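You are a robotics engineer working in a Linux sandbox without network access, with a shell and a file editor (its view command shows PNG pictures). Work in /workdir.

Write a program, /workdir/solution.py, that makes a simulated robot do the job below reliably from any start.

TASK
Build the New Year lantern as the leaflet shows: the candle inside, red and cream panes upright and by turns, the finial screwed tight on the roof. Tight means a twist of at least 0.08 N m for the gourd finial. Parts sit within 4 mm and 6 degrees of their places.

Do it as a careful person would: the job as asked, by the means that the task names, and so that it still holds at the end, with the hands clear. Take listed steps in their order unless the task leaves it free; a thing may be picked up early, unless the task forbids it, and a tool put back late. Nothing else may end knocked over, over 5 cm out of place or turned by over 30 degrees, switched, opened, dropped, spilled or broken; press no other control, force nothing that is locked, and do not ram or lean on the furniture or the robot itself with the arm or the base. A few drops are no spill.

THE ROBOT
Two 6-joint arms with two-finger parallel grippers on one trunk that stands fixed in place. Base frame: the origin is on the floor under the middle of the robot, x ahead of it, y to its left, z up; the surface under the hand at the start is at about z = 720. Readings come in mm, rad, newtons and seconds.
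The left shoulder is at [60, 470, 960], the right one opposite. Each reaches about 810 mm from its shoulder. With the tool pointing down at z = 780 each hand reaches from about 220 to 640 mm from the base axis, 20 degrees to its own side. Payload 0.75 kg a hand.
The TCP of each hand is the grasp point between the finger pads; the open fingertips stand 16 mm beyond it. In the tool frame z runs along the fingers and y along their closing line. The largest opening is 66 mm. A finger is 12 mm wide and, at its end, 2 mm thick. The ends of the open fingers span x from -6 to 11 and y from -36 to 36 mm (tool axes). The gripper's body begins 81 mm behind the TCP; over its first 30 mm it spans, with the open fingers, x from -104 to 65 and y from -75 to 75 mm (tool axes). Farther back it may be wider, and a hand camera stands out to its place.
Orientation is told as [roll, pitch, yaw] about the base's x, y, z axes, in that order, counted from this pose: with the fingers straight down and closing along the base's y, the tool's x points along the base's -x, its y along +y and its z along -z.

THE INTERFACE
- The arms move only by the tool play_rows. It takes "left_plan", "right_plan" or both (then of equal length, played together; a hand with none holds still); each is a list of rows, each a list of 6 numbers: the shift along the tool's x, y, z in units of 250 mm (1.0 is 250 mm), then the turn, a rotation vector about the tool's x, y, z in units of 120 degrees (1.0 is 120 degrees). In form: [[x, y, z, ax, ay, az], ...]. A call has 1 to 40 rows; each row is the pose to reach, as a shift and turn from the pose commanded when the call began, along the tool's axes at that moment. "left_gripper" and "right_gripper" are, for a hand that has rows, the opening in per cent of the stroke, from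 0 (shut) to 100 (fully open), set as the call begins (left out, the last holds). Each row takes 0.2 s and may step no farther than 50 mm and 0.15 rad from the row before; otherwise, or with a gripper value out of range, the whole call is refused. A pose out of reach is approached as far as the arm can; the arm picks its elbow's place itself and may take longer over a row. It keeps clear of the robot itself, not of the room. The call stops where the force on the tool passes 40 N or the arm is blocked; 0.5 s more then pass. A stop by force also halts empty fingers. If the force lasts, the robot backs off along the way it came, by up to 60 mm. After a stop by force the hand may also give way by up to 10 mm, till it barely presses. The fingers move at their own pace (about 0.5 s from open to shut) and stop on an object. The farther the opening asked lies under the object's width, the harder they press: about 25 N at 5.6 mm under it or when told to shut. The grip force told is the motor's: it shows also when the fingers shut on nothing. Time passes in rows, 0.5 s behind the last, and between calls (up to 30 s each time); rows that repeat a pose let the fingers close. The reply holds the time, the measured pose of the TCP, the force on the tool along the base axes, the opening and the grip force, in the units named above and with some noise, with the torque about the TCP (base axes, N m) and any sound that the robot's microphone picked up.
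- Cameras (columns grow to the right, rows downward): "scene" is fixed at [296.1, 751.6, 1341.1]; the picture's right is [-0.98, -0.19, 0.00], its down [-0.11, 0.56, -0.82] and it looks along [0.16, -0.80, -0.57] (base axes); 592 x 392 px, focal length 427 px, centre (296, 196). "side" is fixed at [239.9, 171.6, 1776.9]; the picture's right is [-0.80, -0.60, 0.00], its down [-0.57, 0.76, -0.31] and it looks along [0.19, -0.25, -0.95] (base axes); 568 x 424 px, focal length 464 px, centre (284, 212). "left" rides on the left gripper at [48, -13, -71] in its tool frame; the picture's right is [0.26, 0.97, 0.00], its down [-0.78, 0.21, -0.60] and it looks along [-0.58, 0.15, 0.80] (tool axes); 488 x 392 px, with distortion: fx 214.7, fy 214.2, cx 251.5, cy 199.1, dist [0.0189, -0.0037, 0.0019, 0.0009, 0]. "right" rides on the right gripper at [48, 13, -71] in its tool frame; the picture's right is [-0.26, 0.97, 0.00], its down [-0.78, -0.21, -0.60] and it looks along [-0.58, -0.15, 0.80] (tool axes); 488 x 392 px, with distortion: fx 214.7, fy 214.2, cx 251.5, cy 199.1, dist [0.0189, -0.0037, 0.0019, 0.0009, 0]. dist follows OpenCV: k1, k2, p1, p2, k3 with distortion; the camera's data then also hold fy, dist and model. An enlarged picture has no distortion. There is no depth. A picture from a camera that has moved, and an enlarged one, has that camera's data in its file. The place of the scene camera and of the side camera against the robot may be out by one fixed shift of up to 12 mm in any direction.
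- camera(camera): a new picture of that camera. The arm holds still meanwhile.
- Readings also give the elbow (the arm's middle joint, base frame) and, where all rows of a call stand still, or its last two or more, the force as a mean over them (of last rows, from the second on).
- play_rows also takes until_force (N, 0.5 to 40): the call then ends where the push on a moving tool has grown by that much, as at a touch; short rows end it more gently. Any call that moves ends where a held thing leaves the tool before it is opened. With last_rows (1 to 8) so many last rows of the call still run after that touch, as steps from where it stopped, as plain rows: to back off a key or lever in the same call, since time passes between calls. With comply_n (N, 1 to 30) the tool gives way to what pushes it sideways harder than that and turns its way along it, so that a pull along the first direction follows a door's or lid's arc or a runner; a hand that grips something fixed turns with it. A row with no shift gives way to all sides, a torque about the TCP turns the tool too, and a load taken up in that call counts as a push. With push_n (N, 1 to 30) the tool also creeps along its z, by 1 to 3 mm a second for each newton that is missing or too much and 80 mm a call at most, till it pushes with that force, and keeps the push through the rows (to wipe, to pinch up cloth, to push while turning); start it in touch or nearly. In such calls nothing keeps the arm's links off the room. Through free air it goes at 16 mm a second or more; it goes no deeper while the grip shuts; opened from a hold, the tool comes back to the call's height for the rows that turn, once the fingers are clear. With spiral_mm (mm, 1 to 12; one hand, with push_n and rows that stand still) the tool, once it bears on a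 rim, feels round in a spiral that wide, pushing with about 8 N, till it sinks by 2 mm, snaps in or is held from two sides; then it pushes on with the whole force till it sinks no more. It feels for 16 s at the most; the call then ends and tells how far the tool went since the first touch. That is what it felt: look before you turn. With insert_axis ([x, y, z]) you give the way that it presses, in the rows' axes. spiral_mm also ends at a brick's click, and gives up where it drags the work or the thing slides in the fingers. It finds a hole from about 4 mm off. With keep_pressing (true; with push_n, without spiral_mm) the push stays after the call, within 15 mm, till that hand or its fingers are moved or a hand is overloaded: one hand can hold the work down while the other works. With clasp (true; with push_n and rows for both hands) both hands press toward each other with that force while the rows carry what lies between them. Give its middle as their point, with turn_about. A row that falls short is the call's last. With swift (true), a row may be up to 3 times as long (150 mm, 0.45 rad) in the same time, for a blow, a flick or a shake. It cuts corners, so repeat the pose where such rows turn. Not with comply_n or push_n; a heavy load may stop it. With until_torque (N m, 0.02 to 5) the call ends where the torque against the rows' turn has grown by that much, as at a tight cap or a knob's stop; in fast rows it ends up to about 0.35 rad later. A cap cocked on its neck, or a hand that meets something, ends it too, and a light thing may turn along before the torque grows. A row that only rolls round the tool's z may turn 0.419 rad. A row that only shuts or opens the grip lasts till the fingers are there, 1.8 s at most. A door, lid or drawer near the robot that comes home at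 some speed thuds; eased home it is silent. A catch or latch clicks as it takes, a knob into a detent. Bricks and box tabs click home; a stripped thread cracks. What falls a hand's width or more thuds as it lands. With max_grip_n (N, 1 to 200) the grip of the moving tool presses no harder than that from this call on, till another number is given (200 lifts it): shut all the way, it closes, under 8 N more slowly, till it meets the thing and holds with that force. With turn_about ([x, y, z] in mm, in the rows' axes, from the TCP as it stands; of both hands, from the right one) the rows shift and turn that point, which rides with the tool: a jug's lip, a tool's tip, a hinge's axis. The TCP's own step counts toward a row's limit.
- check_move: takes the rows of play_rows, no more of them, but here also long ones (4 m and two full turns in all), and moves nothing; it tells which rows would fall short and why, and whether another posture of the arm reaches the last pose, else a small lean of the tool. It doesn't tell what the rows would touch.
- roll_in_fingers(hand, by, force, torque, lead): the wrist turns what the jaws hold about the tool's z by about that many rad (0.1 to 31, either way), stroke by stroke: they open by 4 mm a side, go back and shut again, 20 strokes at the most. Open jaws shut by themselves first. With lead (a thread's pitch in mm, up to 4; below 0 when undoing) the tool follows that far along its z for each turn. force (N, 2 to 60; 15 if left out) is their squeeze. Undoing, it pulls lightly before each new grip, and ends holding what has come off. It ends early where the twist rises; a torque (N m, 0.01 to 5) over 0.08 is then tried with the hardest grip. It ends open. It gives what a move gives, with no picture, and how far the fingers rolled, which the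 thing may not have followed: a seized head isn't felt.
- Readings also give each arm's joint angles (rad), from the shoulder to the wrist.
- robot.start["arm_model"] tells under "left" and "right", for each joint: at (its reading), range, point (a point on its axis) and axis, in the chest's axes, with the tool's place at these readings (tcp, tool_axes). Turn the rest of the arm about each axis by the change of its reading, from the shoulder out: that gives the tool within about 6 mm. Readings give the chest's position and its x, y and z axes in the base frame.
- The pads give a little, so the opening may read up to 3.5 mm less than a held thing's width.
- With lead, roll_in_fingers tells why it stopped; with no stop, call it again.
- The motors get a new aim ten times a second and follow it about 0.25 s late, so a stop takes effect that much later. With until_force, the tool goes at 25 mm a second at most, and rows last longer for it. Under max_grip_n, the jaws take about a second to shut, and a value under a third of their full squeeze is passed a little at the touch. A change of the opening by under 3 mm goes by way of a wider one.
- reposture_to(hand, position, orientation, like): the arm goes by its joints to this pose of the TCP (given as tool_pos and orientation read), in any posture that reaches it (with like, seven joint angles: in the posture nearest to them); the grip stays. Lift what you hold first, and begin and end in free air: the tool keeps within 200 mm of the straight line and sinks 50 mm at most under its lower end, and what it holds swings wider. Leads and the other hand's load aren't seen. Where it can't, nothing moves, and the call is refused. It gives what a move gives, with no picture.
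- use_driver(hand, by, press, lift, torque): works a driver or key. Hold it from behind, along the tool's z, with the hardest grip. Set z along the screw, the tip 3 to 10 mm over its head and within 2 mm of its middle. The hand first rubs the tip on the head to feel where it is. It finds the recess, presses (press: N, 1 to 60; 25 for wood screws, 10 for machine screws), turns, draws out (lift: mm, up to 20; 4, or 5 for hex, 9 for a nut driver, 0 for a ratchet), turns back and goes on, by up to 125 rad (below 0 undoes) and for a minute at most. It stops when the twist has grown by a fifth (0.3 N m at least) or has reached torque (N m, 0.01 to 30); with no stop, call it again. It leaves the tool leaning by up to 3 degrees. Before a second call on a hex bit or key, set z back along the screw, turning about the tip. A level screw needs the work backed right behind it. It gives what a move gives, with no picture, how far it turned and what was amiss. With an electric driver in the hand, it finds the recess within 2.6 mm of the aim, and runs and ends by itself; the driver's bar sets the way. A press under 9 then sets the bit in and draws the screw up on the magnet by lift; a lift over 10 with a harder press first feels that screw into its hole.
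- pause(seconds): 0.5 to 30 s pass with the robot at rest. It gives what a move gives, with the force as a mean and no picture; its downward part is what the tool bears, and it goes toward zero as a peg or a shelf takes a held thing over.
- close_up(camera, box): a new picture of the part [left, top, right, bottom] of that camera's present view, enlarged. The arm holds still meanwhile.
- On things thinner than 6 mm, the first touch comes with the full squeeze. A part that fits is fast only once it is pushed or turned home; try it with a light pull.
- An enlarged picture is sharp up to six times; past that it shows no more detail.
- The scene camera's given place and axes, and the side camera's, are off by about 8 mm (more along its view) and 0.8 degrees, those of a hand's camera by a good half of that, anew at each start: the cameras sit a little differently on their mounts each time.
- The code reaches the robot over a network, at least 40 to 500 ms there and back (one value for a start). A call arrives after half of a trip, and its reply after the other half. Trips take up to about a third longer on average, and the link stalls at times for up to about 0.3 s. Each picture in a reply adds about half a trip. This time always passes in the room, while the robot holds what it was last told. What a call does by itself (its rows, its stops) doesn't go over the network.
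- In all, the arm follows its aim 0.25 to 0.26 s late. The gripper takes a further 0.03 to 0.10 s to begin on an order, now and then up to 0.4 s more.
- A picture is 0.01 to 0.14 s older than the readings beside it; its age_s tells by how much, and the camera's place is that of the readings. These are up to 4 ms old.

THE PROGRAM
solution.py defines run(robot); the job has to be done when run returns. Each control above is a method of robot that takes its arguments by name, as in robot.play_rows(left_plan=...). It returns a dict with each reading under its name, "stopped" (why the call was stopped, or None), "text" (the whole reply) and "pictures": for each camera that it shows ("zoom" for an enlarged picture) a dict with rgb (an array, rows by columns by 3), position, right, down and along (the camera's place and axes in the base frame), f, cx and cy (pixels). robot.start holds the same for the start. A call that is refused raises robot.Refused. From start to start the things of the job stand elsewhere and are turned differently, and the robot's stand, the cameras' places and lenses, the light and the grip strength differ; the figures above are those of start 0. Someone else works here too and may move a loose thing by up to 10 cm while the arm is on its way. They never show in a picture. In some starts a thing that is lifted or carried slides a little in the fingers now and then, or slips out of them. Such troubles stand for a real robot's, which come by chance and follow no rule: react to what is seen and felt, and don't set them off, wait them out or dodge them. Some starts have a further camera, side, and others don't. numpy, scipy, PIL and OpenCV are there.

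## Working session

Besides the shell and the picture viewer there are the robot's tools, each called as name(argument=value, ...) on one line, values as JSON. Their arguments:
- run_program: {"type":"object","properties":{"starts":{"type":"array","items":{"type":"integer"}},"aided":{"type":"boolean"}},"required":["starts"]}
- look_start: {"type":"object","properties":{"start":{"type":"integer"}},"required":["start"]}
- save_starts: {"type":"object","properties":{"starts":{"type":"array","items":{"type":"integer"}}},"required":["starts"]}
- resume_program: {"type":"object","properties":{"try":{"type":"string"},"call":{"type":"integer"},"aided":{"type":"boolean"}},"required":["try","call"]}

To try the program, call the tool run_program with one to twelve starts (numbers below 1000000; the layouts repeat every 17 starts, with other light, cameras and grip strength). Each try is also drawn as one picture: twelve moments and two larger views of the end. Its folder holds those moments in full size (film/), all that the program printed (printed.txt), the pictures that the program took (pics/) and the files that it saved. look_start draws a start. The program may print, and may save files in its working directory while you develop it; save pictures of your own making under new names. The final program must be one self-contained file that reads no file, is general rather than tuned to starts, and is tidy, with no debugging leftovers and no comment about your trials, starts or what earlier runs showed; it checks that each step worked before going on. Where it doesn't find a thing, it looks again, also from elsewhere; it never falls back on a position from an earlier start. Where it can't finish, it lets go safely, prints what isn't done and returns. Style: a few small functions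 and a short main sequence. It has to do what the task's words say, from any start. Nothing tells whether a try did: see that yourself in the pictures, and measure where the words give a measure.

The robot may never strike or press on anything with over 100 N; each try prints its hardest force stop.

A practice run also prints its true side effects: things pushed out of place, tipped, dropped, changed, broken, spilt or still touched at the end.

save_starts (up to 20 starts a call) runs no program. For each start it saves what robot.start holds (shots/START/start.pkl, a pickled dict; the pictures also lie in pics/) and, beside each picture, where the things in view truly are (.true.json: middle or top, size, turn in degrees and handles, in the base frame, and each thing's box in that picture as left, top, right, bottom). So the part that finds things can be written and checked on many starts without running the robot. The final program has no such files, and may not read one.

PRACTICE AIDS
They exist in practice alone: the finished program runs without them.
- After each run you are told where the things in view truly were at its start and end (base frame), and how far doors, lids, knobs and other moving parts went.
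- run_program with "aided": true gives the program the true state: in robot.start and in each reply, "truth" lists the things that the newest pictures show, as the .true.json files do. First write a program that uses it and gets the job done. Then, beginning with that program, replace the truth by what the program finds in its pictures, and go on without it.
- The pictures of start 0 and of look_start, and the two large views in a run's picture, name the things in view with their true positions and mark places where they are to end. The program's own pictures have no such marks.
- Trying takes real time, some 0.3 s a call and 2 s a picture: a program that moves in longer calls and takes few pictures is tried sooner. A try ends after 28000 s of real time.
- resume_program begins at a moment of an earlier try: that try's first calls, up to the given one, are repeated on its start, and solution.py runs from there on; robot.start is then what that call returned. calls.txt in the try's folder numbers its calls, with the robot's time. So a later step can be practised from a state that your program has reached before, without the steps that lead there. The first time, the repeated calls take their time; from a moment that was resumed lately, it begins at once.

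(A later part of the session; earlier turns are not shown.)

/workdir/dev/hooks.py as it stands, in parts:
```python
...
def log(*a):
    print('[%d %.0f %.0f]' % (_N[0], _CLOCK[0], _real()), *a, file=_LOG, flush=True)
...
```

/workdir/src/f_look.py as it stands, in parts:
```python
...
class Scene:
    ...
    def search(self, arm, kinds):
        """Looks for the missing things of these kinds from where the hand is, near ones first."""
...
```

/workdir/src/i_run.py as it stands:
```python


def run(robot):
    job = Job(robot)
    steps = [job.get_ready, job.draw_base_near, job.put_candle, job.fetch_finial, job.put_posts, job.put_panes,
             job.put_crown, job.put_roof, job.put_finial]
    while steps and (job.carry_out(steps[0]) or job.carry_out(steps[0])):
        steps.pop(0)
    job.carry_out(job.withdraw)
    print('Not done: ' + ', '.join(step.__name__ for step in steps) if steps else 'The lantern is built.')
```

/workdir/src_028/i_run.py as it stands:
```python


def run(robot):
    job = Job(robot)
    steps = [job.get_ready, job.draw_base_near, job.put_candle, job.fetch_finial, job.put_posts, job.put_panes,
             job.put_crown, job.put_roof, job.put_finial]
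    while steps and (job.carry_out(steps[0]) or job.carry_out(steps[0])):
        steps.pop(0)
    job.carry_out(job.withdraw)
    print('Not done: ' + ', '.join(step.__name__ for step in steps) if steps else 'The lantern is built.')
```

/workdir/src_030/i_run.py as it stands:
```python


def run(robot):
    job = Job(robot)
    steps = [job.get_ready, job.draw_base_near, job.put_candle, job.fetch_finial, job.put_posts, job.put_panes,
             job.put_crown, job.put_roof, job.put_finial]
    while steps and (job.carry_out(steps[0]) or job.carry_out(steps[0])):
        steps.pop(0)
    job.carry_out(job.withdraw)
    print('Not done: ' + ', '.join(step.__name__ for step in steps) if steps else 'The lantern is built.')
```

```bash
cd /workdir; cat runs/032_start47/printed.txt | tail -20; grep -n "FIT\|STEP\|FAILED\|STATE" runs/032_start47/log.txt | cut -c1-200
```

```text
put_posts: the post does not go in
put_posts: the post does not go in
Not done: put_posts, put_panes, put_crown, put_roof, put_finial
1:[0 0 0] STEP get_ready
7:[7 16 22] STATE saved 7
16:[14 31 46] STATE saved 14
27:[22 36 66] STATE saved 22
40:[32 58 95] STATE saved 32
49:[40 63 107] STATE saved 40
55:[44 68 116] STATE saved 44
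73:[44 68 116] STEP draw_base_near
92:[59 107 169] STATE saved 59
93:[59 107 169] STEP put_candle
95:[60 112 172] FIT candle1
133:[80 148 225] FITTED True candle1 at [291.69 -77.2  777.01] in host [-0.51  0.39 21.  ] off 0.6 lean 0.1
134:[80 148 225] STATE saved 80
135:[80 148 225] STATE saved 80
136:[80 148 225] STEP fetch_finial
139:[82 158 235] STATE saved 82
142:[84 158 238] STATE saved 84
165:[102 207 299] STATE saved 102
166:[102 207 299] STEP put_posts
167:[102 207 299] FIT post4
205:[122 242 360] FITTED True post4 at [ 340.49 -124.67  811.72] in host [-70.3    0.    20.88] off 0.3 lean 0.1
206:[122 242 360] STATE saved 122
207:[122 242 360] FIT post3
255:[148 284 429] FITTED True post3 at [ 272.3  -141.88  813.93] in host [-35.08  60.06  22.68] off 0.6 lean 0.6
256:[148 284 429] STATE saved 148
257:[148 284 429] FIT post2
297:[169 318 481] FITTED True post2 at [357.42 -56.17 812.63] in host [-34.89 -60.71  21.65] off 0.1 lean 0.1
298:[169 318 481] STATE saved 169
299:[169 318 481] FIT post7
348:[196 363 550] FITTED True post7 at [222.53 -92.84 813.75] in host [35.39 61.12 22.07] off 0.6 lean 0.4
349:[196 363 550] STATE saved 196
350:[196 363 550] FIT post6
437:[243 425 668] FAILED Traceback (most recent call last):
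467:    log('FIT', nm(s, thing)); r = old(s, arm, thing, host, seat, *a, **k)
476:[243 425 668] STATE saved 243
482:[249 442 691] STATE saved 249
500:[249 442 691] STEP put_posts
501:[249 442 691] FIT post6
580:[291 495 790] FITTED True post6 at [308.59  -6.44 813.5 ] in host [ 35.22 -60.75  22.67] off 0.3 lean 0.3
581:[291 495 790] STATE saved 291
582:[291 495 790] FIT post5
664:[335 556 911] FAILED Traceback (most recent call last):
694:    log('FIT', nm(s, thing)); r = old(s, arm, thing, host, seat, *a, **k)
703:[335 556 911] STATE saved 335
709:[342 576 941] STATE saved 342
727:[342 576 941] STEP withdraw
729:[343 581 946] STATE saved 343
```

```bash
cd /workdir; sed -n '350,436p;501,580p' runs/032_start47/log.txt | cut -c1-190
```

```text
[196 363 550] FIT post6
[196 363 550] TAKE post6 at [450.16 372.05 728.49] cost 0.49
[196 363 550]   plan l tilt 25 z 113 q [-0.45  0.47  1.83  0.6   0.78 -1.66] goal [308.02  -7.08 740.33] [-1.1   0.68  1.42  0.03  0.61 -0.08]
[197 370 556]   travel l [448. 371. 908.] err [ 1.3  0.  -0.1] [ 0.1  0.1 -0. ] q [-0.46  0.36  1.76  0.56  0.95 -1.54] cpu 0.1
[198 370 558]     measure l post6 score 0.78 amount 137 f 608 moved [ 1.3 -0.7  0.5] [0.2 0.  0. ] sd [1.7 1.3 1.9] [0.4 0.5 0.2]
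[199 373 561]      move l 10 by [  -0.  119.   50.   83. -138. -121.] miss [-0.1 -2.1 -4.1 -7.5  2.   4.7]
[200 373 562]     measure l post6 score 0.85 amount 159 f 370 moved [-0.1  0.2 -1.5] [-0.1  0.1 -0. ] sd [0.6 0.6 0.9] [0.3 0.2 0.2]
[200 373 562]    steer l post6 True before [-0.3 -1.3 -1.5] [ 0.2  0.2 -0.2] after [-0.5 -1.4 -2.8] [ 0.2  0.  -0.2]
[201 375 564]      move l 2 by [ 2.  5.  5.  6. -6. -3.] miss [-2.1 -0.6  0.7 -1.1  2.  -4.6]
[202 375 565]     measure l post6 score 0.85 amount 178 f 368 moved [-0.   0.4 -0.4] [ 0.1 -0.   0. ] sd [0.4 0.5 0.5] [0.2 0.2 0.2]
[202 375 565]    steer l post6 True before [ 0.8  0.2 -0.4] [-0.1  0.  -0.2] after [ 0.8  0.1 -0.6] [-0.   0.1 -0.2]
[202 375 565]   steered True
[203 377 567]   grip l 0 width 11.0 force 31.8 moved [ 0.2 -0.2 -0.2] [0.  0.1 0. ]
[204 380 571]      move l 8 by [  0. -92. -48. -67. 118. 100.] miss [ 0.2  1.3  3.6  1.6 -3.9  0.5]
[205 380 572]     measure l post6 score 0.84 amount 93 f 339 moved [1.4 1.4 0.7] [ 0.8 -0.5  0. ] sd [3.4 3.4 1.6] [1.6 1.6 0.6]
[205 380 572]   lifted post6 True pad in thing [ -0.41   0.05 112.39] lean 0.9
[206 386 580]   travel l [309.  -6. 895.] err [ 0.7 -0.5 -0.3] [ 0.2  0.2 -0.1] q [-1.1   0.65  1.35  0.05  0.75 -0.06] cpu 0.2
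[207 386 581]     measure l base0 score 0.85 amount 808 f 332 moved [-0.3 -0.4 -0. ] [0.  0.1 0. ] sd [0.7 0.7 0.8] [0.2 0.2 0.2]
[207 386 581]     measure l post6 score 0.66 amount 95 f 332 moved [-1.1 -0.4  0.5] [ 0.   0.3 -0.1] sd [4.5 4.5 2.3] [2.2 2.2 1. ]
[208 386 583]     measure r base0 score 0.73 amount 432 f 1046 moved [ 0.2 -0.3 -0.5] [0. 0. 0.] sd [0.5 0.7 0.8] [0.1 0.1 0.1]
[208 386 583]     measure r post6 score 0.00 amount 0 f 1046 moved [0. 0. 0.] [0. 0. 0.] sd [1.3 0.6 1.4] [0.5 0.4 0.9]
[209 388 586]      move l 3 by [  1.  17.  17.   2. -42.  -2.] miss [-1.5  0.   0.2  2.   2.6 -0.7]
[210 388 587]     measure l base0 score 0.81 amount 596 f 359 moved [ 0.  -0.1 -0.2] [0.  0.1 0.1] sd [0.4 0.3 0.6] [0.1 0.1 0.1]
[210 388 587]     measure l post6 score 0.69 amount 95 f 359 moved [0.1 0.2 0.1] [ 0.1 -0.1 -0. ] sd [0.5 0.6 1.2] [0.5 0.3 0.9]
[211 388 589]     measure r base0 score 0.73 amount 430 f 1059 moved [ 0.2 -0.3 -0.4] [0. 0. 0.] sd [0.5 0.7 0.8] [0.1 0.1 0.1]
[211 388 589]     measure r post6 score 0.00 amount 0 f 1059 moved [0. 0. 0.] [0. 0. 0.] sd [1.2 0.5 1.2] [0.4 0.3 0.9]
[211 388 589]    steer l base0 True before [-0.4 -0.9 -0.3] [-0.   0.2 -0.1] after [-0.2 -0.7 -0. ] [ 0.   0.2 -0.2]
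[211 388 589]   steered True
[212 391 592]      move l 6 by [  2.  18.  12.  -2. -31.  -0.] miss [ 1.  -0.5 -0.3 -4.5  1.9  3.5]
[213 393 596]      move l 6 by [ -1.  18.  11.   5. -31.  -4.] miss [-0.7 -6.9 -3.4  1.8  1.5 -1.7]
[213 393 596]   pressed False [1.9 1.7 3.8] [ 0.4 -0.3 -0. ] force [2.9, -8.3, 3.8]
[214 396 599]      move l 5 by [  1. -40. -30.  -4.  78.   4.] miss [ 1.1 -2.3  3.5  2.6  2.2 -0.7]
[215 396 600]     measure r base0 score 0.73 amount 432 f 1046 moved [ 0.2 -0.2 -0.3] [0. 0. 0.] sd [0.7 0.9 0.8] [0.1 0.1 0.3]
[215 396 600]     measure r post6 score 0.00 amount 0 f 1046 moved [0. 0. 0.] [0. 0. 0.] sd [4.6 4.5 2.4] [2.2 2.2 1.2]
[216 396 602]     measure l base0 score 0.83 amount 746 f 329 moved [-0.  -0.3 -0.1] [0.  0.1 0. ] sd [0.5 0.5 0.6] [0.1 0.2 0.2]
[216 396 602]     measure l post6 score 0.73 amount 96 f 329 moved [-2.2 -1.7  0.2] [-0.8  1.  -0.1] sd [4.4 4.5 2.2] [2.2 2.2 1.2]
[217 398 604]      move l 3 by [ -1.   5.  31.  -3. -62.  -2.] miss [-0.3  1.4 -0.2 -4.6  2.   0.7]
[218 398 605]     measure l base0 score 0.81 amount 679 f 350 moved [ 0.1 -0.   0.2] [ 0.   0.1 -0. ] sd [0.4 0.3 0.6] [0.1 0.1 0.1]
[218 398 605]     measure l post6 score 0.67 amount 95 f 350 moved [ 0.  -0.  -0.1] [-0.1  0.1 -0. ] sd [0.4 0.6 1.2] [0.5 0.3 1.2]
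[219 398 607]     measure r base0 score 0.74 amount 433 f 1059 moved [ 0.1 -0.2 -0.3] [ 0. -0. -0.] sd [0.5 0.7 0.8] [0.1 0.1 0.1]
[219 398 607]     measure r post6 score 0.00 amount 0 f 1059 moved [0. 0. 0.] [0. 0. 0.] sd [1.2 0.5 1.2] [0.4 0.3 1.2]
[219 398 607]    steer l base0 True before [ 0.2 -1.4 -0.9] [-0.3 -0.   0.1] after [ 0.2 -1.4 -1. ] [-0.4  0.1  0.1]
[220 400 609]      move l 2 by [ 0. -3.  4.  5. -5. -1.] miss [ 0.   0.1  1.2 -1.  -0.  -0.2]
[221 400 610]     measure l base0 score 0.82 amount 651 f 351 moved [ 0.1 -0.1  0.2] [0. 0. 0.] sd [0.4 0.3 0.5] [0.1 0.1 0.1]
[221 400 610]     measure l post6 score 0.73 amount 97 f 351 moved [-0.1  0.   0.1] [ 0.  0. -0.] sd [0.4 0.5 1. ] [0.4 0.3 1.2]
[222 400 611]     measure r base0 score 0.73 amount 430 f 1059 moved [ 0.1 -0.2 -0.3] [ 0. -0. -0.] sd [0.5 0.7 0.8] [0.1 0.1 0.1]
[222 400 611]     measure r post6 score 0.00 amount 0 f 1059 moved [0. 0. 0.] [0. 0. 0.] sd [1.2 0.4 1.1] [0.4 0.2 1.2]
[222 400 611]    steer l base0 True before [-0.3 -0.5 -0.5] [-0.1  0.   0. ] after [-0.3 -0.6 -0.4] [-0.1  0.1 -0. ]
[222 400 611]   steered True
[223 402 614]      move l 5 by [  0.  17.  11.   1. -30.  -1.] miss [-0.1  1.2 -1.7 -0.2  3.1  0.2]
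[224 405 618]      move l 5 by [ -0.  17.  12.   1. -32.  -1.] miss [-0.3 -7.1 -3.8  1.1  3.4 -0.6]
[224 405 618]   pressed False [1.6 1.5 3.8] [ 0.3 -0.3 -0. ] force [0.3, -2.1, 3.3]
[225 407 622]      move l 5 by [  1. -41. -29.  -3.  77.   3.] miss [ 1.1  1.   0.1  2.3 -0.4 -2.3]
[226 407 624]     measure r base0 score 0.74 amount 430 f 1046 moved [ 0.1 -0.2 -0.2] [ 0.  0. -0.] sd [0.7 0.9 0.8] [0.1 0.1 0.3]
[226 407 624]     measure r post6 score 0.00 amount 0 f 1046 moved [0. 0. 0.] [0. 0. 0.] sd [4.6 4.5 2.3] [2.2 2.2 1.4]
[227 407 626]     measure l base0 score 0.82 amount 790 f 322 moved [-0.8 -0.6 -0. ] [-0.   0.1 -0. ] sd [0.5 0.4 0.6] [0.1 0.1 0.2]
[227 407 626]     measure l post6 score 0.70 amount 104 f 322 moved [-2.3 -2.2  0.4] [-1.   1.1 -0.1] sd [4.4 4.5 2.2] [2.2 2.2 1.4]
[228 409 629]      move l 3 by [ -1.   2.  35.   1. -65.  -1.] miss [-0.1  1.8 -0.6  1.6  0.5 -4.1]
[229 409 630]     measure l base0 score 0.80 amount 704 f 340 moved [0.4 0.5 0. ] [0.1 0.  0. ] sd [0.4 0.3 0.5] [0.1 0.1 0.1]
[229 409 631]     measure l post6 score 0.72 amount 102 f 340 moved [-0.1 -0.1  0.4] [ 0.1 -0.1  0. ] sd [0.4 0.6 1.1] [0.5 0.3 1.4]
[230 409 632]     measure r base0 score 0.74 amount 434 f 1046 moved [ 0.3 -0.3 -0.4] [0. 0. 0.] sd [0.5 0.7 0.8] [0.1 0.1 0.1]
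[230 409 632]     measure r post6 score 0.00 amount 0 f 1046 moved [0. 0. 0.] [0. 0. 0.] sd [1.2 0.5 1.2] [0.4 0.3 1.4]
[230 409 632]    steer l base0 True before [-0.3 -0.1 -0.8] [-0.1  0.   0.2] after [-0.5  0.3 -0.4] [0.  0.  0.2]
[230 409 632]   steered True
[231 412 636]      move l 5 by [ -0.  18.  10.  -2. -28.   3.] miss [-1.  -0.9 -1.7  1.   4.4 -0.2]
[232 414 641]      move l 6 by [  1.  20.  12.  -0. -33.  -1.] miss [-1.5 -9.3 -2.6  4.4  2.7 -6.8]
[232 414 641]   pressed False [2.  1.4 4.6] [ 0.4 -0.4  0.1] force [-0.6, 1.1, 2.4]
[233 416 645]      move l 5 by [  2. -40. -29.  -7.  78.  10.] miss [ 0.7 -1.   2.6 -2.4 -4.   1.4]
[234 416 646]     measure r base0 score 0.73 amount 430 f 1046 moved [ 0.2 -0.2 -0.3] [0. 0. 0.] sd [0.7 0.9 0.8] [0.1 0.1 0.3]
[234 416 646]     measure r post6 score 0.00 amount 0 f 1046 moved [0. 0. 0.] [0. 0. 0.] sd [4.6 4.5 2.3] [2.2 2.2 1.6]
[235 416 648]     measure l base0 score 0.82 amount 791 f 315 moved [-0.1  0.2  0.1] [0.1 0.  0. ] sd [0.5 0.4 0.6] [0.1 0.1 0.2]
[235 416 648]     measure l post6 score 0.74 amount 103 f 315 moved [-2.9 -2.   0.5] [-1.   1.5 -0.2] sd [4.4 4.5 2.2] [2.2 2.2 1.6]
[236 418 650]      move l 3 by [ -0.   2.  39.   0. -71.  -6.] miss [ 0.8  0.  -2.3 -0.8  3.5  3. ]
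[237 418 652]     measure l base0 score 0.80 amount 755 f 328 moved [ 0.1 -0.3 -0.2] [-0.  0.  0.] sd [0.4 0.3 0.5] [0.1 0.1 0.1]
[237 418 652]     measure l post6 score 0.71 amount 103 f 328 moved [-0.2 -0.1  0.3] [-0.   0.1 -0. ] sd [0.5 0.7 1.5] [0.6 0.4 1.5]
[238 418 653]     measure r base0 score 0.72 amount 430 f 1059 moved [ 0.2 -0.3 -0.3] [ 0.  0. -0.] sd [0.5 0.7 0.8] [0.1 0.1 0.1]
[238 418 653]     measure r post6 score 0.00 amount 0 f 1059 moved [0. 0. 0.] [0. 0. 0.] sd [1.2 0.6 1.3] [0.5 0.3 1.5]
[238 418 653]    steer l base0 True before [-0.3  0.3  0.4] [-0.   0.1 -0.1] after [-0.3  0.2  0.8] [-0.   0.1 -0.1]
[238 418 653]   steered True
[239 421 658]      move l 6 by [ -1.  19.  15.   2. -36.  -5.] miss [-1.4  0.4 -4.   4.6  4.8 -1.7]
[240 423 662]      move l 6 by [  1.  19.  14.  -4. -34.   1.] miss [  2.2 -10.2  -3.1 -10.    0.8  13.7]
[240 423 662]   pressed False [2.5 2.3 5.5] [ 0.4 -0.6 -0.2] force [-0.9, 0.9, 2.1]
[241 425 665]      move l 5 by [ -2. -41. -27.   8.  80. -11.] miss [ 0.2  3.1 -1.8  0.6 -0.3  4. ]
[242 425 666]     measure r base0 score 0.74 amount 432 f 1046 moved [ 0.2 -0.2 -0.3] [ 0.  0. -0.] sd [0.7 0.9 0.8] [0.1 0.1 0.3]
[242 425 666]     measure r post6 score 0.00 amount 0 f 1046 moved [0. 0. 0.] [0. 0. 0.] sd [4.5 4.5 2.4] [2.2 2.2 1.7]
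[243 425 668]     measure l base0 score 0.80 amount 748 f 312 moved [ 0.2 -0.1 -0.1] [ 0. -0. -0.] sd [0.5 0.4 0.6] [0.1 0.1 0.2]
[243 425 668]     measure l post6 score 0.73 amount 111 f 312 moved [-2.7 -3.1  0.6] [-1.5  1.4 -0. ] sd [4.4 4.5 2.3] [2.2 2.2 1.7]
[249 442 691] FIT post6
[249 442 691] TAKE post6 at [451.16 371.75 727.58] cost 0.52
[249 442 691]   plan l tilt 25 z 113 q [-0.46  0.54  1.73  0.56  0.93 -1.86] goal [308.26  -7.03 739.95] [-1.1   0.68  1.42  0.03  0.61 -0.07]
[250 444 693]      move l 4 by [  27.   75. -137. -156.  165.  -75.] miss [-1.4  1.2 -0.9 -2.8  1.7  0.9]
[250 444 693]   travel l [450. 370. 907.] err [ 1.  0. -0.] [-0.1  0.1  0.1] q [-0.47  0.44  1.66  0.54  1.1  -1.76] cpu 0.0
[251 444 694]     measure l post6 score 0.76 amount 137 f 594 moved [ 0.7 -0.2  1.8] [0.3 0.1 0. ] sd [3.5 3.4 3.2] [0.7 0.7 0.2]
[252 447 697]      move l 10 by [  -1.  107.   53.   57. -134.  -99.] miss [-0.8  0.8 -5.  -2.   4.6  5.3]
[253 447 699]     measure l post6 score 0.78 amount 160 f 367 moved [-0.3  0.6 -1.5] [-0.2  0.1 -0. ] sd [0.5 0.8 1. ] [0.4 0.2 0.2]
[253 447 699]    steer l post6 True before [-0.1 -0.9 -0.9] [-0.  -0.   0.2] after [-0.1 -1.4 -2.4] [-0.  -0.2  0.2]
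[254 449 700]      move l 2 by [  4.   0.   8.   0. -10.  -3.] miss [-0.9  0.7 -0.5 -1.4 -2.7 -2.5]
[255 449 701]     measure l post6 score 0.79 amount 181 f 366 moved [ 0.4  0.2 -0.4] [ 0. -0.  0.] sd [0.3 0.6 0.5] [0.3 0.2 0.2]
[255 449 701]    steer l post6 True before [ 0.7 -0.7  0. ] [ 0.1  0.1 -0.1] after [ 0.8 -0.5 -0.3] [ 0.1  0.1 -0.1]
[255 449 701]   steered True
[256 450 704]   grip l 0 width 11.0 force 31.8 moved [-0.  -0.1 -0.2] [-0.  0. -0.]
[257 453 707]      move l 8 by [  0. -87. -47. -44. 115.  81.] miss [-0.4  1.3  0.2 -2.7 -2.   2.2]
[258 453 709]     measure l post6 score 0.80 amount 89 f 340 moved [0.1 1.4 0. ] [ 0.4  0.3 -0.2] sd [2.5 4.1 1.6] [2.  1.2 0.6]
[258 453 709]   lifted post6 True pad in thing [ -0.75  -0.62 112.97] lean 0.5
[259 460 718]   travel l [308.  -5. 895.] err [-0.4  0.4 -0.3] [-0.1  0.1 -0.1] q [-1.1   0.64  1.37  0.05  0.73 -0.07] cpu 0.2
[260 460 720]     measure l base0 score 0.84 amount 805 f 332 moved [-0.2 -0.3  0. ] [0.  0.1 0. ] sd [0.7 0.7 0.7] [0.2 0.2 0.2]
[260 460 720]     measure l post6 score 0.69 amount 92 f 332 moved [-0.8 -1.1  0.5] [-0.2  0.1 -0. ] sd [3.3 5.5 2.4] [2.7 1.6 1. ]
[261 460 722]     measure r base0 score 0.73 amount 434 f 1059 moved [ 0.1 -0.2 -0.2] [ 0.  0. -0.] sd [0.5 0.7 0.8] [0.1 0.1 0.1]
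[261 460 722]     measure r post6 score 0.00 amount 0 f 1059 moved [0. 0. 0.] [0. 0. 0.] sd [1.2 0.9 1.8] [0.7 0.3 0.9]
[262 462 724]      move l 3 by [  0.  16.  20.  -2. -43.   2.] miss [-0.1  1.9 -1.8 -2.6  4.6 -2.3]
[263 462 726]     measure l base0 score 0.82 amount 646 f 357 moved [ 0.1 -0.4 -0. ] [0. 0. 0.] sd [0.4 0.3 0.6] [0.1 0.1 0.1]
[263 462 726]     measure l post6 score 0.61 amount 90 f 357 moved [0.3 0.2 0.3] [ 0.1 -0.2  0. ] sd [0.4 0.8 1.6] [0.6 0.3 0.9]
[264 462 727]     measure r base0 score 0.74 amount 433 f 1059 moved [ 0.1 -0.1 -0.2] [ 0. -0. -0.] sd [0.5 0.7 0.8] [0.1 0.1 0.1]
[264 462 727]     measure r post6 score 0.00 amount 0 f 1059 moved [0. 0. 0.] [0. 0. 0.] sd [1.2 0.7 1.5] [0.5 0.2 0.9]
[264 462 727]    steer l base0 True before [ 0.1 -1.3 -0.8] [-0.3 -0.   0.2] after [ 0.6 -1.1 -0.4] [-0.3 -0.2  0.2]
[265 464 728]      move l 2 by [-0. -1.  1.  5. -3.  1.] miss [ 0.6  0.8 -2.1  0.4  2.2  4.8]
[266 464 730]     measure l base0 score 0.82 amount 597 f 359 moved [0.1 0.4 0.1] [ 0.1  0.  -0. ] sd [0.4 0.3 0.6] [0.1 0.1 0.1]
[266 464 730]     measure l post6 score 0.70 amount 91 f 359 moved [0.1 0.  0.3] [ 0.  -0.1  0. ] sd [0.3 0.7 1.3] [0.5 0.2 0.9]
[267 464 731]     measure r base0 score 0.73 amount 433 f 1059 moved [ 0.1 -0.1 -0.2] [ 0. -0.  0.] sd [0.5 0.7 0.8] [0.1 0.1 0.1]
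[267 464 731]     measure r post6 score 0.00 amount 0 f 1059 moved [0. 0. 0.] [0. 0. 0.] sd [1.1 0.6 1.3] [0.5 0.2 0.9]
[267 464 731]    steer l base0 True before [-0.5  0.4  0.1] [ 0.   0.1 -0.2] after [-0.6  0.5  0.4] [ 0.   0.1 -0.2]
[267 464 731]   steered True
[268 467 735]      move l 6 by [ -1.  17.  15.  -0. -33.  -5.] miss [ 0.8  1.9 -2.5 -2.9  1.4  4.1]
[269 469 740]      move l 6 by [ -1.  16.  13.   4. -30.  -5.] miss [-0.2 -5.6 -6.1  3.8  4.5  0.2]
[269 469 740]   pressed False [0.8 2.6 3.7] [ 0.4 -0.1 -0.1] force [-1.6, 5.0, 0.1]
[270 471 743]      move l 5 by [  1. -42. -27.  -6.  76.   3.] miss [ 1.4  0.1 -4.4  0.1  2.4 -1.9]
[271 471 744]     measure r base0 score 0.73 amount 432 f 1046 moved [ 0.1 -0.2 -0.3] [0. 0. 0.] sd [0.7 0.9 0.8] [0.1 0.1 0.3]
[271 471 744]     measure r post6 score 0.00 amount 0 f 1046 moved [0. 0. 0.] [0. 0. 0.] sd [3.4 5.4 2.4] [2.7 1.6 1.2]
[272 471 745]     measure l base0 score 0.82 amount 791 f 327 moved [-0.1 -0.1 -0.1] [ 0.  0. -0.] sd [0.5 0.4 0.6] [0.1 0.1 0.2]
[272 471 746]     measure l post6 score 0.69 amount 99 f 327 moved [-1.8 -2.5 -0. ] [-1.2  0.9 -0. ] sd [3.3 5.4 2.3] [2.7 1.6 1.2]
[273 473 748]      move l 3 by [ -1.   1.  41.  -1. -66.   2.] miss [ 0.7  1.4 -2.1 -3.8  1.4  4.2]
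[274 473 750]     measure l base0 score 0.82 amount 704 f 350 moved [-0.1  0.1  0.3] [0.  0.1 0. ] sd [0.4 0.3 0.6] [0.1 0.1 0.1]
[274 473 750]     measure l post6 score 0.62 amount 99 f 350 moved [ 0.1 -0.1  0.1] [-0.1 -0.1  0.1] sd [0.4 0.7 1.2] [0.5 0.3 1.2]
[275 473 751]     measure r base0 score 0.73 amount 430 f 1059 moved [ 0.1 -0.2 -0.3] [0. 0. 0.] sd [0.5 0.7 0.8] [0.1 0.1 0.1]
[275 473 751]     measure r post6 score 0.00 amount 0 f 1059 moved [0. 0. 0.] [0. 0. 0.] sd [1.2 0.6 1.2] [0.4 0.2 1.2]
[275 473 751]    steer l base0 True before [ 0.3  0.  -0.2] [-0.1 -0.  -0.1] after [ 0.3 -0.1 -0.2] [-0.1 -0.1 -0. ]
[275 473 751]   steered True
[276 476 755]      move l 6 by [ -1.  16.  14.   6. -32.  -6.] miss [ 0.6  1.7 -6.1  0.   9.9  0.5]
[277 478 759]      move l 6 by [ -1.  17.  17.   1. -39.  -2.] miss [-0.3 -4.3 -7.6  4.8  3.3 -0.5]
[277 478 759]   pressed False [1.2 3.3 3.6] [ 0.5 -0.1 -0.1] force [1.4, -2.1, 0.9]
[278 480 762]      move l 5 by [  1. -44. -24.  -7.  77.   4.] miss [ 2.1 -2.1  1.5 -6.2 -0.1  3.9]
[279 480 763]     measure r base0 score 0.74 amount 432 f 1046 moved [ 0.1 -0.2 -0.3] [ 0. -0. -0.] sd [0.7 0.9 0.8] [0.1 0.1 0.3]
[279 480 763]     measure r post6 score 0.00 amount 0 f 1046 moved [0. 0. 0.] [0. 0. 0.] sd [3.5 5.4 2.4] [2.7 1.6 1.4]
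[280 480 764]     measure l base0 score 0.82 amount 807 f 321 moved [-0.5  0.1  0.2] [ 0.   0.1 -0.1] sd [0.5 0.5 0.6] [0.1 0.1 0.2]
[280 480 764]     measure l post6 score 0.71 amount 102 f 321 moved [-1.7 -3.2 -1.2] [-1.4  0.8  0. ] sd [3.3 5.4 2.2] [2.6 1.6 1.4]
[281 483 766]      move l 3 by [ -2.   3.  31.   9. -62.  -4.] miss [ 0.9  0.1 -2.7 -4.3  4.3  2.1]
[282 483 768]     measure l base0 score 0.80 amount 753 f 343 moved [ 0.4 -0.1 -0.2] [ 0. -0.  0.] sd [0.4 0.3 0.5] [0.1 0.1 0.1]
[282 483 768]     measure l post6 score 0.62 amount 101 f 343 moved [0.3 0.2 0.1] [ 0.1 -0.1  0. ] sd [0.4 0.7 1.2] [0.6 0.3 1.4]
[283 483 769]     measure r base0 score 0.74 amount 434 f 1046 moved [ 0.2 -0.2 -0.3] [0. 0. 0.] sd [0.5 0.7 0.8] [0.1 0.1 0.1]
[283 483 769]     measure r post6 score 0.00 amount 0 f 1046 moved [0. 0. 0.] [0. 0. 0.] sd [1.2 0.6 1.2] [0.5 0.2 1.4]
[283 483 769]    steer l base0 True before [ 0.2 -0.2  0.5] [-0.2 -0.1  0.1] after [0.5 0.2 0.7] [-0.1 -0.2  0.1]
[283 483 769]   steered True
[284 486 773]      move l 6 by [ -1.  18.  15.   6. -32.  -3.] miss [ 0.5 -0.5 -0.3  0.1  2.7  1.4]
[285 488 777]      move l 6 by [ -1.  19.  11.   1. -32.  -3.] miss [-0.5 -5.2 -3.7  6.   7.9 -5. ]
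[285 488 777]   pressed True [-0.3  0.8  2.3] [0.1 0.1 0. ] force [-3.0, 3.5, -0.3]
[286 489 780]      move l 2 by [ 0.  5.  4. -6. -8.  5.] miss [ 0.3 -4.  -4.  -1.7  2.7  2.2]
[287 491 783]      move l 2 by [-0.  4.  4.  2. -3. -2.] miss [-0.1 -4.7 -1.5 -0.6 -3.3  2.5]
[287 491 783]   release at [1.5 2.2 2.3] [ 0.5 -0.3 -0.1]
[288 492 785]   grip l 25 width 25.2 force 0.1 moved [ 0.  -0.2 -0. ] [ 0.   0.  -0.1]
[289 495 787]      move l 10 by [  0. -86. -67.  -5. 153.   5.] miss [ 0.8  2.3 -3.7 -4.6  0.8  4. ]
[290 495 788]     measure l base0 score 0.85 amount 373 f 670 moved [ 0.7 -0.8  0.2] [-0.1 -0.1  0. ] sd [0.6 0.6 0.7] [0.1 0.1 0.2]
[290 495 789]     measure l post6 score 0.53 amount 121 f 670 moved [-0.3 -0.5  2.3] [ 0.2 -0.   0.1] sd [0.7 0.8 1.1] [1.5 1.5 0.7]
[291 495 790]     measure r base0 score 0.73 amount 436 f 1059 moved [-0.  -0.  -0.3] [ 0. -0.  0.] sd [0.5 0.7 0.8] [0.1 0.1 0.2]
[291 495 790]     measure r post6 score 0.00 amount 0 f 1059 moved [0. 0. 0.] [0. 0. 0.] sd [1.2 0.8 1.1] [0.4 0.2 0.7]
[291 495 790]   inspect 1 post6 True [-0.2 -0.2  1.7] [ 0.3 -0.1  0.1] hand [  2.41   2.4  171.12]
[291 495 790]   left True [-0.2 -0.2  1.7] [ 0.3 -0.1  0.1] middle [-0.29 -0.52  1.67]
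[291 495 790] FITTED True post6 at [308.59  -6.44 813.5 ] in host [ 35.22 -60.75  22.67] off 0.3 lean 0.3
```

```bash
cd /workdir; diff src_030/i_run.py src/i_run.py; grep -n "def put_posts" -A4 src_030/h_job.py; for d in runs/030_start3[4-7] runs/032_start*; do echo $d $(grep "measure r post" $d/log.txt | awk '{n++; if ($9==0) z++} END {print n, z}') $(grep -c "pressed False" $d/log.txt); done; python3 dev/ov.py 032_start47 208,211,213,216 2 1
```

```text
326:    def put_posts(self):
327-        self.fill(self.left, POST, [turned(k * SIXTH) @ pose((SOCKET, 0, 21)) for k in range(6)])
328-
329-    def put_panes(self):
330-        self.observe(self.left, 70, 400)
runs/030_start34 22 2
runs/030_start35 22 1
runs/030_start36 28 3
runs/030_start37 20 0
runs/032_start46 21 1
runs/032_start47 42 10
runs/032_start48 21 2
runs/032_start49 21 0
runs/032_start50 24 1
runs/032_start51 20 0
runs/032_start52 25 0
runs/032_start53 18 0
runs/032_start54 21 0
runs/032_start55 19 0
runs/032_start56 20 0
runs/032_start57 26 5
```

```bash
cd /workdir; for d in runs/030_start* runs/032_start*; do echo $d $(grep "measure r post" $d/log.txt | awk '{n++; if ($10+0==0) z++; a+=$10} END {print n, z+0, a/n}') $(grep -c "pressed False" $d/log.txt); done; sed -n 136,166p runs/032_start47/log.txt | cut -c1-170
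```

```text
runs/030_start34 22 10 62.5909 2
runs/030_start35 22 14 56.7273 1
runs/030_start36 28 22 30.9286 3
runs/030_start37 20 9 77.85 0
runs/030_start38 20 14 46.1 0
runs/030_start39 23 12 62 2
runs/030_start40 21 11 53.3333 0
runs/030_start41 20 10 52.95 0
runs/030_start42 20 13 51.85 0
runs/030_start43 22 12 60.8182 4
runs/030_start44 22 11 59.3636 3
runs/030_start45 19 9 42.7895 0
runs/032_start46 21 13 47 1
runs/032_start47 42 36 19.0714 10
runs/032_start48 21 10 54.1429 2
runs/032_start49 21 9 70.381 0
runs/032_start50 24 12 59.9583 1
runs/032_start51 20 10 63.35 0
runs/032_start52 25 17 44.72 0
runs/032_start53 18 9 58.7222 0
runs/032_start54 21 10 56.2857 0
runs/032_start55 19 12 52 0
runs/032_start56 20 10 67.15 0
runs/032_start57 26 20 34.6538 5
[80 148 225] STEP fetch_finial
[81 153 230]   travel r [ 300. -380. 1030.] err [ 1.  -0.1  3.2] [-0.2  0.7  0.1] q [ 0.32 -0.42  2.08  0.1   1.07  0.02] cpu 0.1
[82 158 235]   travel l [532. 273. 956.] err [-1.   0.   0.1] [ 0.  -0.1  0.2] q [-0.41  0.48  1.41  0.04  0.84  0.  ] cpu 0.1
[82 158 235] STATE saved 82
[83 158 236]  guesses left finial 3 [0.63 0.41 0.3 ]
[84 158 238]   confirm finial [672.5  77.5 723. ] True 0.82 [673.22  74.79 721.58] 
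[84 158 238] STATE saved 84
[85 163 242]   travel l [ 300.  380. 1030.] err [ 0.3  0.7 -0.3] [ 0.3  0.  -0.1] q [-0.36 -0.43  2.09  0.03  1.07  0.02] cpu 0.1
[85 163 244] TAKE finial16 at [673.22  74.79 721.58] cost 6.33
[85 163 244]   plan l tilt 49 z 31 q [-0.59  1.38  0.62  0.16  0.29 -0.19] goal [458.09 -96.99 720.  ] [-0.86  1.28  0.85 -1.02  0.39  1.29]
[86 174 253]   travel l [669.  78. 794.] err [ 0.2 -0.4  0.6] [ 0.1  0.  -0.1] q [-0.59  1.31  0.65  0.17  0.35 -0.17] cpu 0.1
[87 174 255]     measure l finial16 score 0.68 amount 101 f 671 moved [ 0.7 -1.4 -1.3] [-0.   0.2 -0. ] sd [2.4 2.3 2.4] [0.6 0.6 0.4]
[88 176 257]      move l 6 by [ -1.  79. -46.  16. -32. -16.] miss [ -1.1  -0.4   2.7 -11.   -0.8  13.4]
[89 176 258]     measure l finial16 score 0.78 amount 115 f 668 moved [ 0.4  0.1 -0.3] [0.1 0.1 0.1] sd [1.  0.5 0.7] [0.5 0.5 0.4]
[89 176 258]    steer l finial16 True before [ 1.  -1.4  0.1] [0.2 0.1 0.2] after [ 1.  -1.6 -0.3] [0.3 0.  0.2]
[90 178 259]      move l 2 by [  1.   3.  -8.  10.   6. -12.] miss [-0.9 -2.9  7.3  5.6 -2.7 -8.2]
[91 178 261]     measure l finial16 score 0.78 amount 114 f 678 moved [0.4 0.1 0. ] [0.1 0.1 0.1] sd [0.8 0.4 0.4] [0.4 0.5 0.4]
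[91 178 261]    steer l finial16 True before [ 1.  -0.3 -0.3] [-0.   0.1 -0.1] after [ 1.1 -0.5 -0.4] [-0.  -0.  -0.1]
[91 178 261]   steered True
[92 179 263]   grip l 0 width 13.9 force 32.3 moved [-0.5  1.  -0.1] [-0.3 -0.1  0.2]
[94 183 270]     measure l finial16 score 0.83 amount 85 f 622 moved [ 0.8 -0.5  0.6] [ 0.3 -0.3 -0.1] sd [1.9 1.1 1.6] [1.3 2.  0.6]
[94 183 270]   lifted finial16 True pad in thing [-0.69  0.52 30.39] lean 0.7
[95 188 277]   travel l [457. -91. 799.] err [ 0.1  0.2 -0. ] [-0.2 -0.   0.1] q [-0.87  1.19  0.88 -0.87  0.44  1.17] cpu 0.1
[96 188 279]     measure l finial16 score 0.82 amount 86 f 610 moved [ 0.1 -0.1 -0.1] [-0.1 -0.7 -0.1] sd [2.4 1.4 2. ] [1.7 2.8 0.9]
[98 194 286]   grip l 42 width 41.8 force 0.0 moved [ 0.2 -1.3  0.1] [ 0.4  0.1 -0.1]
[99 196 289]      move l 6 by [  0. -72.  24.  85.  29. -93.] miss [ 0.5 -0.1 -0.6  5.1  1.2 -1.9]
[100 200 292]   travel l [393.   0. 889.] err [-0.6  0.2  0.3] [-0.  -0.2  0. ] q [-0.96  0.72  1.28  0.03  0.63  0.01] cpu 0.1
[101 200 294]     measure l finial16 score 0.84 amount 99 f 1080 moved [1.2 0.4 1.7] [-0.1 -0.1 -0. ] sd [3.8 3.5 3.5] [0.7 0.7 0.4]
[102 207 299]   travel l [ 300.  380. 1030.] err [ 0.1 -0.6 -0.2] [ 0.1 -0.1  0.1] q [-0.37 -0.43  2.09  0.03  1.06  0.01] cpu 0.1
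[102 207 299] STATE saved 102
[102 207 299] STEP put_posts
```

View /workdir/tmp/ov.png

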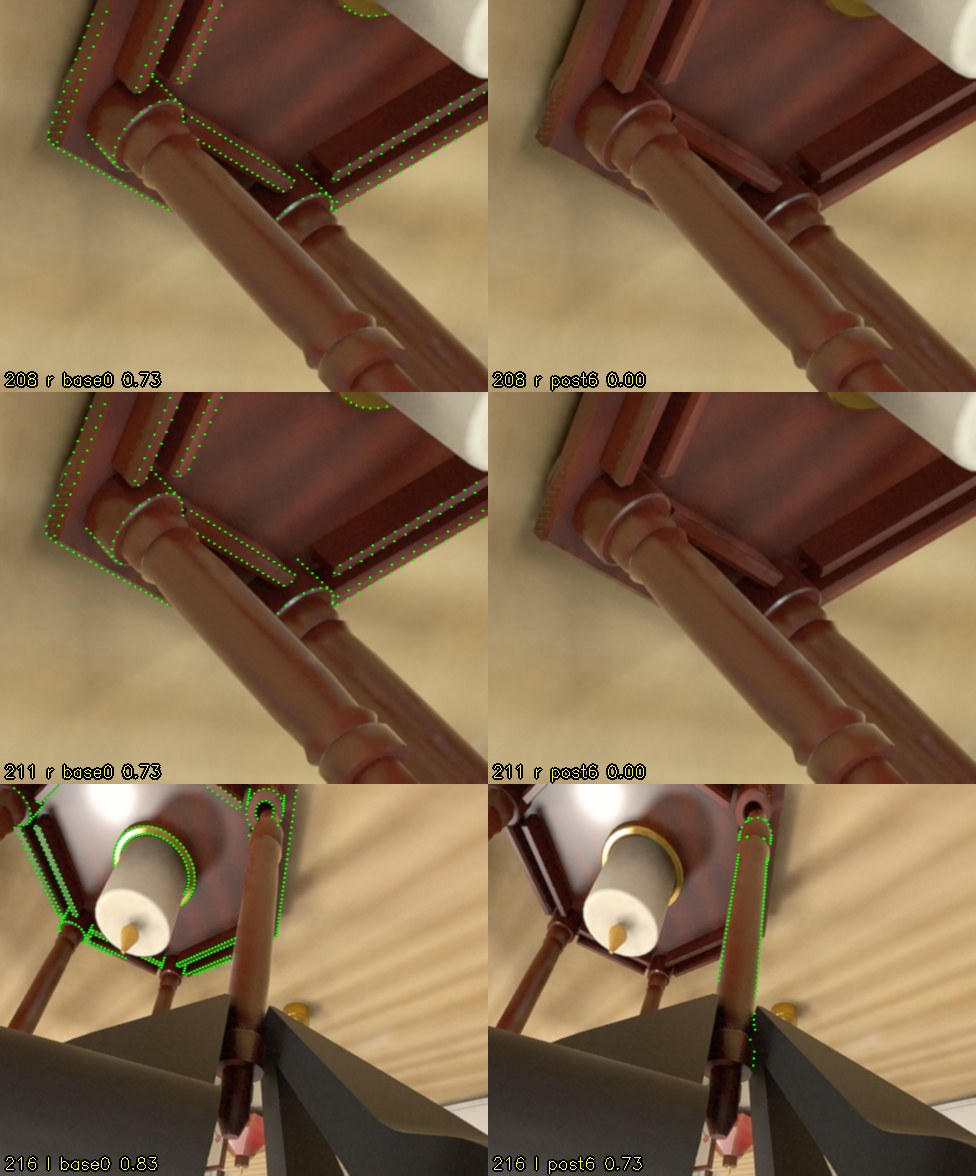

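```bash
cd /workdir; cat > dev/t_press.py <<'E'
import sys,re,glob,numpy as np,collections
D=collections.defaultdict(list)
for run in sys.argv[1:]:
  for d in sorted(glob.glob('runs/%s_*'%run)):
    k=None
    try: L=open(d+'/log.txt')
    except OSError: continue
    for l in L:
        m=re.search(r'\] FIT ([a-z ]+)\d',l)
        if m:k=m.group(1)
        m=re.search(r'pressed (\w+) \[([^\]]+)\]',l)
        if m: D[k].append((float(m.group(2).split()[2]),d[5:]))
for k,v in D.items():
    z=np.array([a for a,_ in v]); print(k,len(z),np.percentile(z,[5,50,95]).round(1),[(a,b) for a,b in sorted(v) if a>3.5])
E
python3 dev/t_press.py 030 032; ls runs | cut -c1-3 | uniq -c | tail -14; for d in runs/02[5-9]_start*; do echo $d $(grep "measure r post" $d/log.txt | awk '{n++; if ($10+0==0) z++; a+=$10} END {print n, z+0, a/(n+1e-9)}') $(grep -c "pressed False" $d/log.txt); done
```

```text
candle 25 [1.4 1.6 2.8] [(8.0, '030_start43')]
post 162 [0.3 1.3 5.8] [(3.6, '032_start47'), (3.6, '032_start57'), (3.7, '032_start47'), (3.8, '032_start47'), (3.8, '032_start47'), (3.9, '030_start35'), (4.4, '032_start47'), (4.6, '032_start47'), (4.9, '032_start57'), (5.5, '032_start47'), (5.5, '032_start57'), (5.7, '032_start47'), (5.7, '032_start57'), (5.8, '032_start57'), (17.8, '030_start43'), (18.0, '030_start39'), (19.0, '030_start36'), (19.0, '030_start36'), (19.4, '030_start36'), (19.4, '032_start50'), (21.8, '032_start47'), (22.8, '032_start47')]
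red pane 68 [-0.6  0.4  1.5] [(5.7, '032_start46'), (13.3, '030_start34')]
cream pane 74 [0.  0.8 6. ] [(4.4, '032_start48'), (5.0, '030_start44'), (5.7, '032_start48'), (6.5, '030_start44'), (7.4, '030_start44'), (14.8, '030_start34'), (18.6, '030_start43')]
crown 23 [0.1 0.9 1.6] [(15.3, '030_start39')]
roof 22 [0.  0.6 0.9] []
     12 019
      8 020
      8 021
      4 022
     12 023
      1 024
      1 025
      1 026
      1 027
     12 028
      8 029
     12 030
      1 031
     12 032
runs/025_start4 0 0 0
runs/026_start4 0 0 0
runs/027_start4 0 0 0
runs/028_start17 19 9 61 0
runs/028_start18 26 19 41.1538 4
runs/028_start19 19 10 50.5263 0
runs/028_start20 20 10 64.8 0
runs/028_start22 21 10 48.5714 0
runs/028_start23 0 0 0
runs/028_start24 19 9 59.5789 1
runs/028_start25 21 13 52.4762 0
runs/028_start27 23 15 51.3478 4
runs/028_start29 21 10 54.0476 0
runs/028_start31 22 11 50.4091 1
runs/028_start33 19 10 54.1053 0
runs/029_start0 0 0 0
runs/029_start1 0 0 0
runs/029_start10 0 0 0
runs/029_start12 0 0 0
runs/029_start2 0 0 0
runs/029_start4 0 0 0
runs/029_start6 0 0 0
runs/029_start9 0 0 0
```

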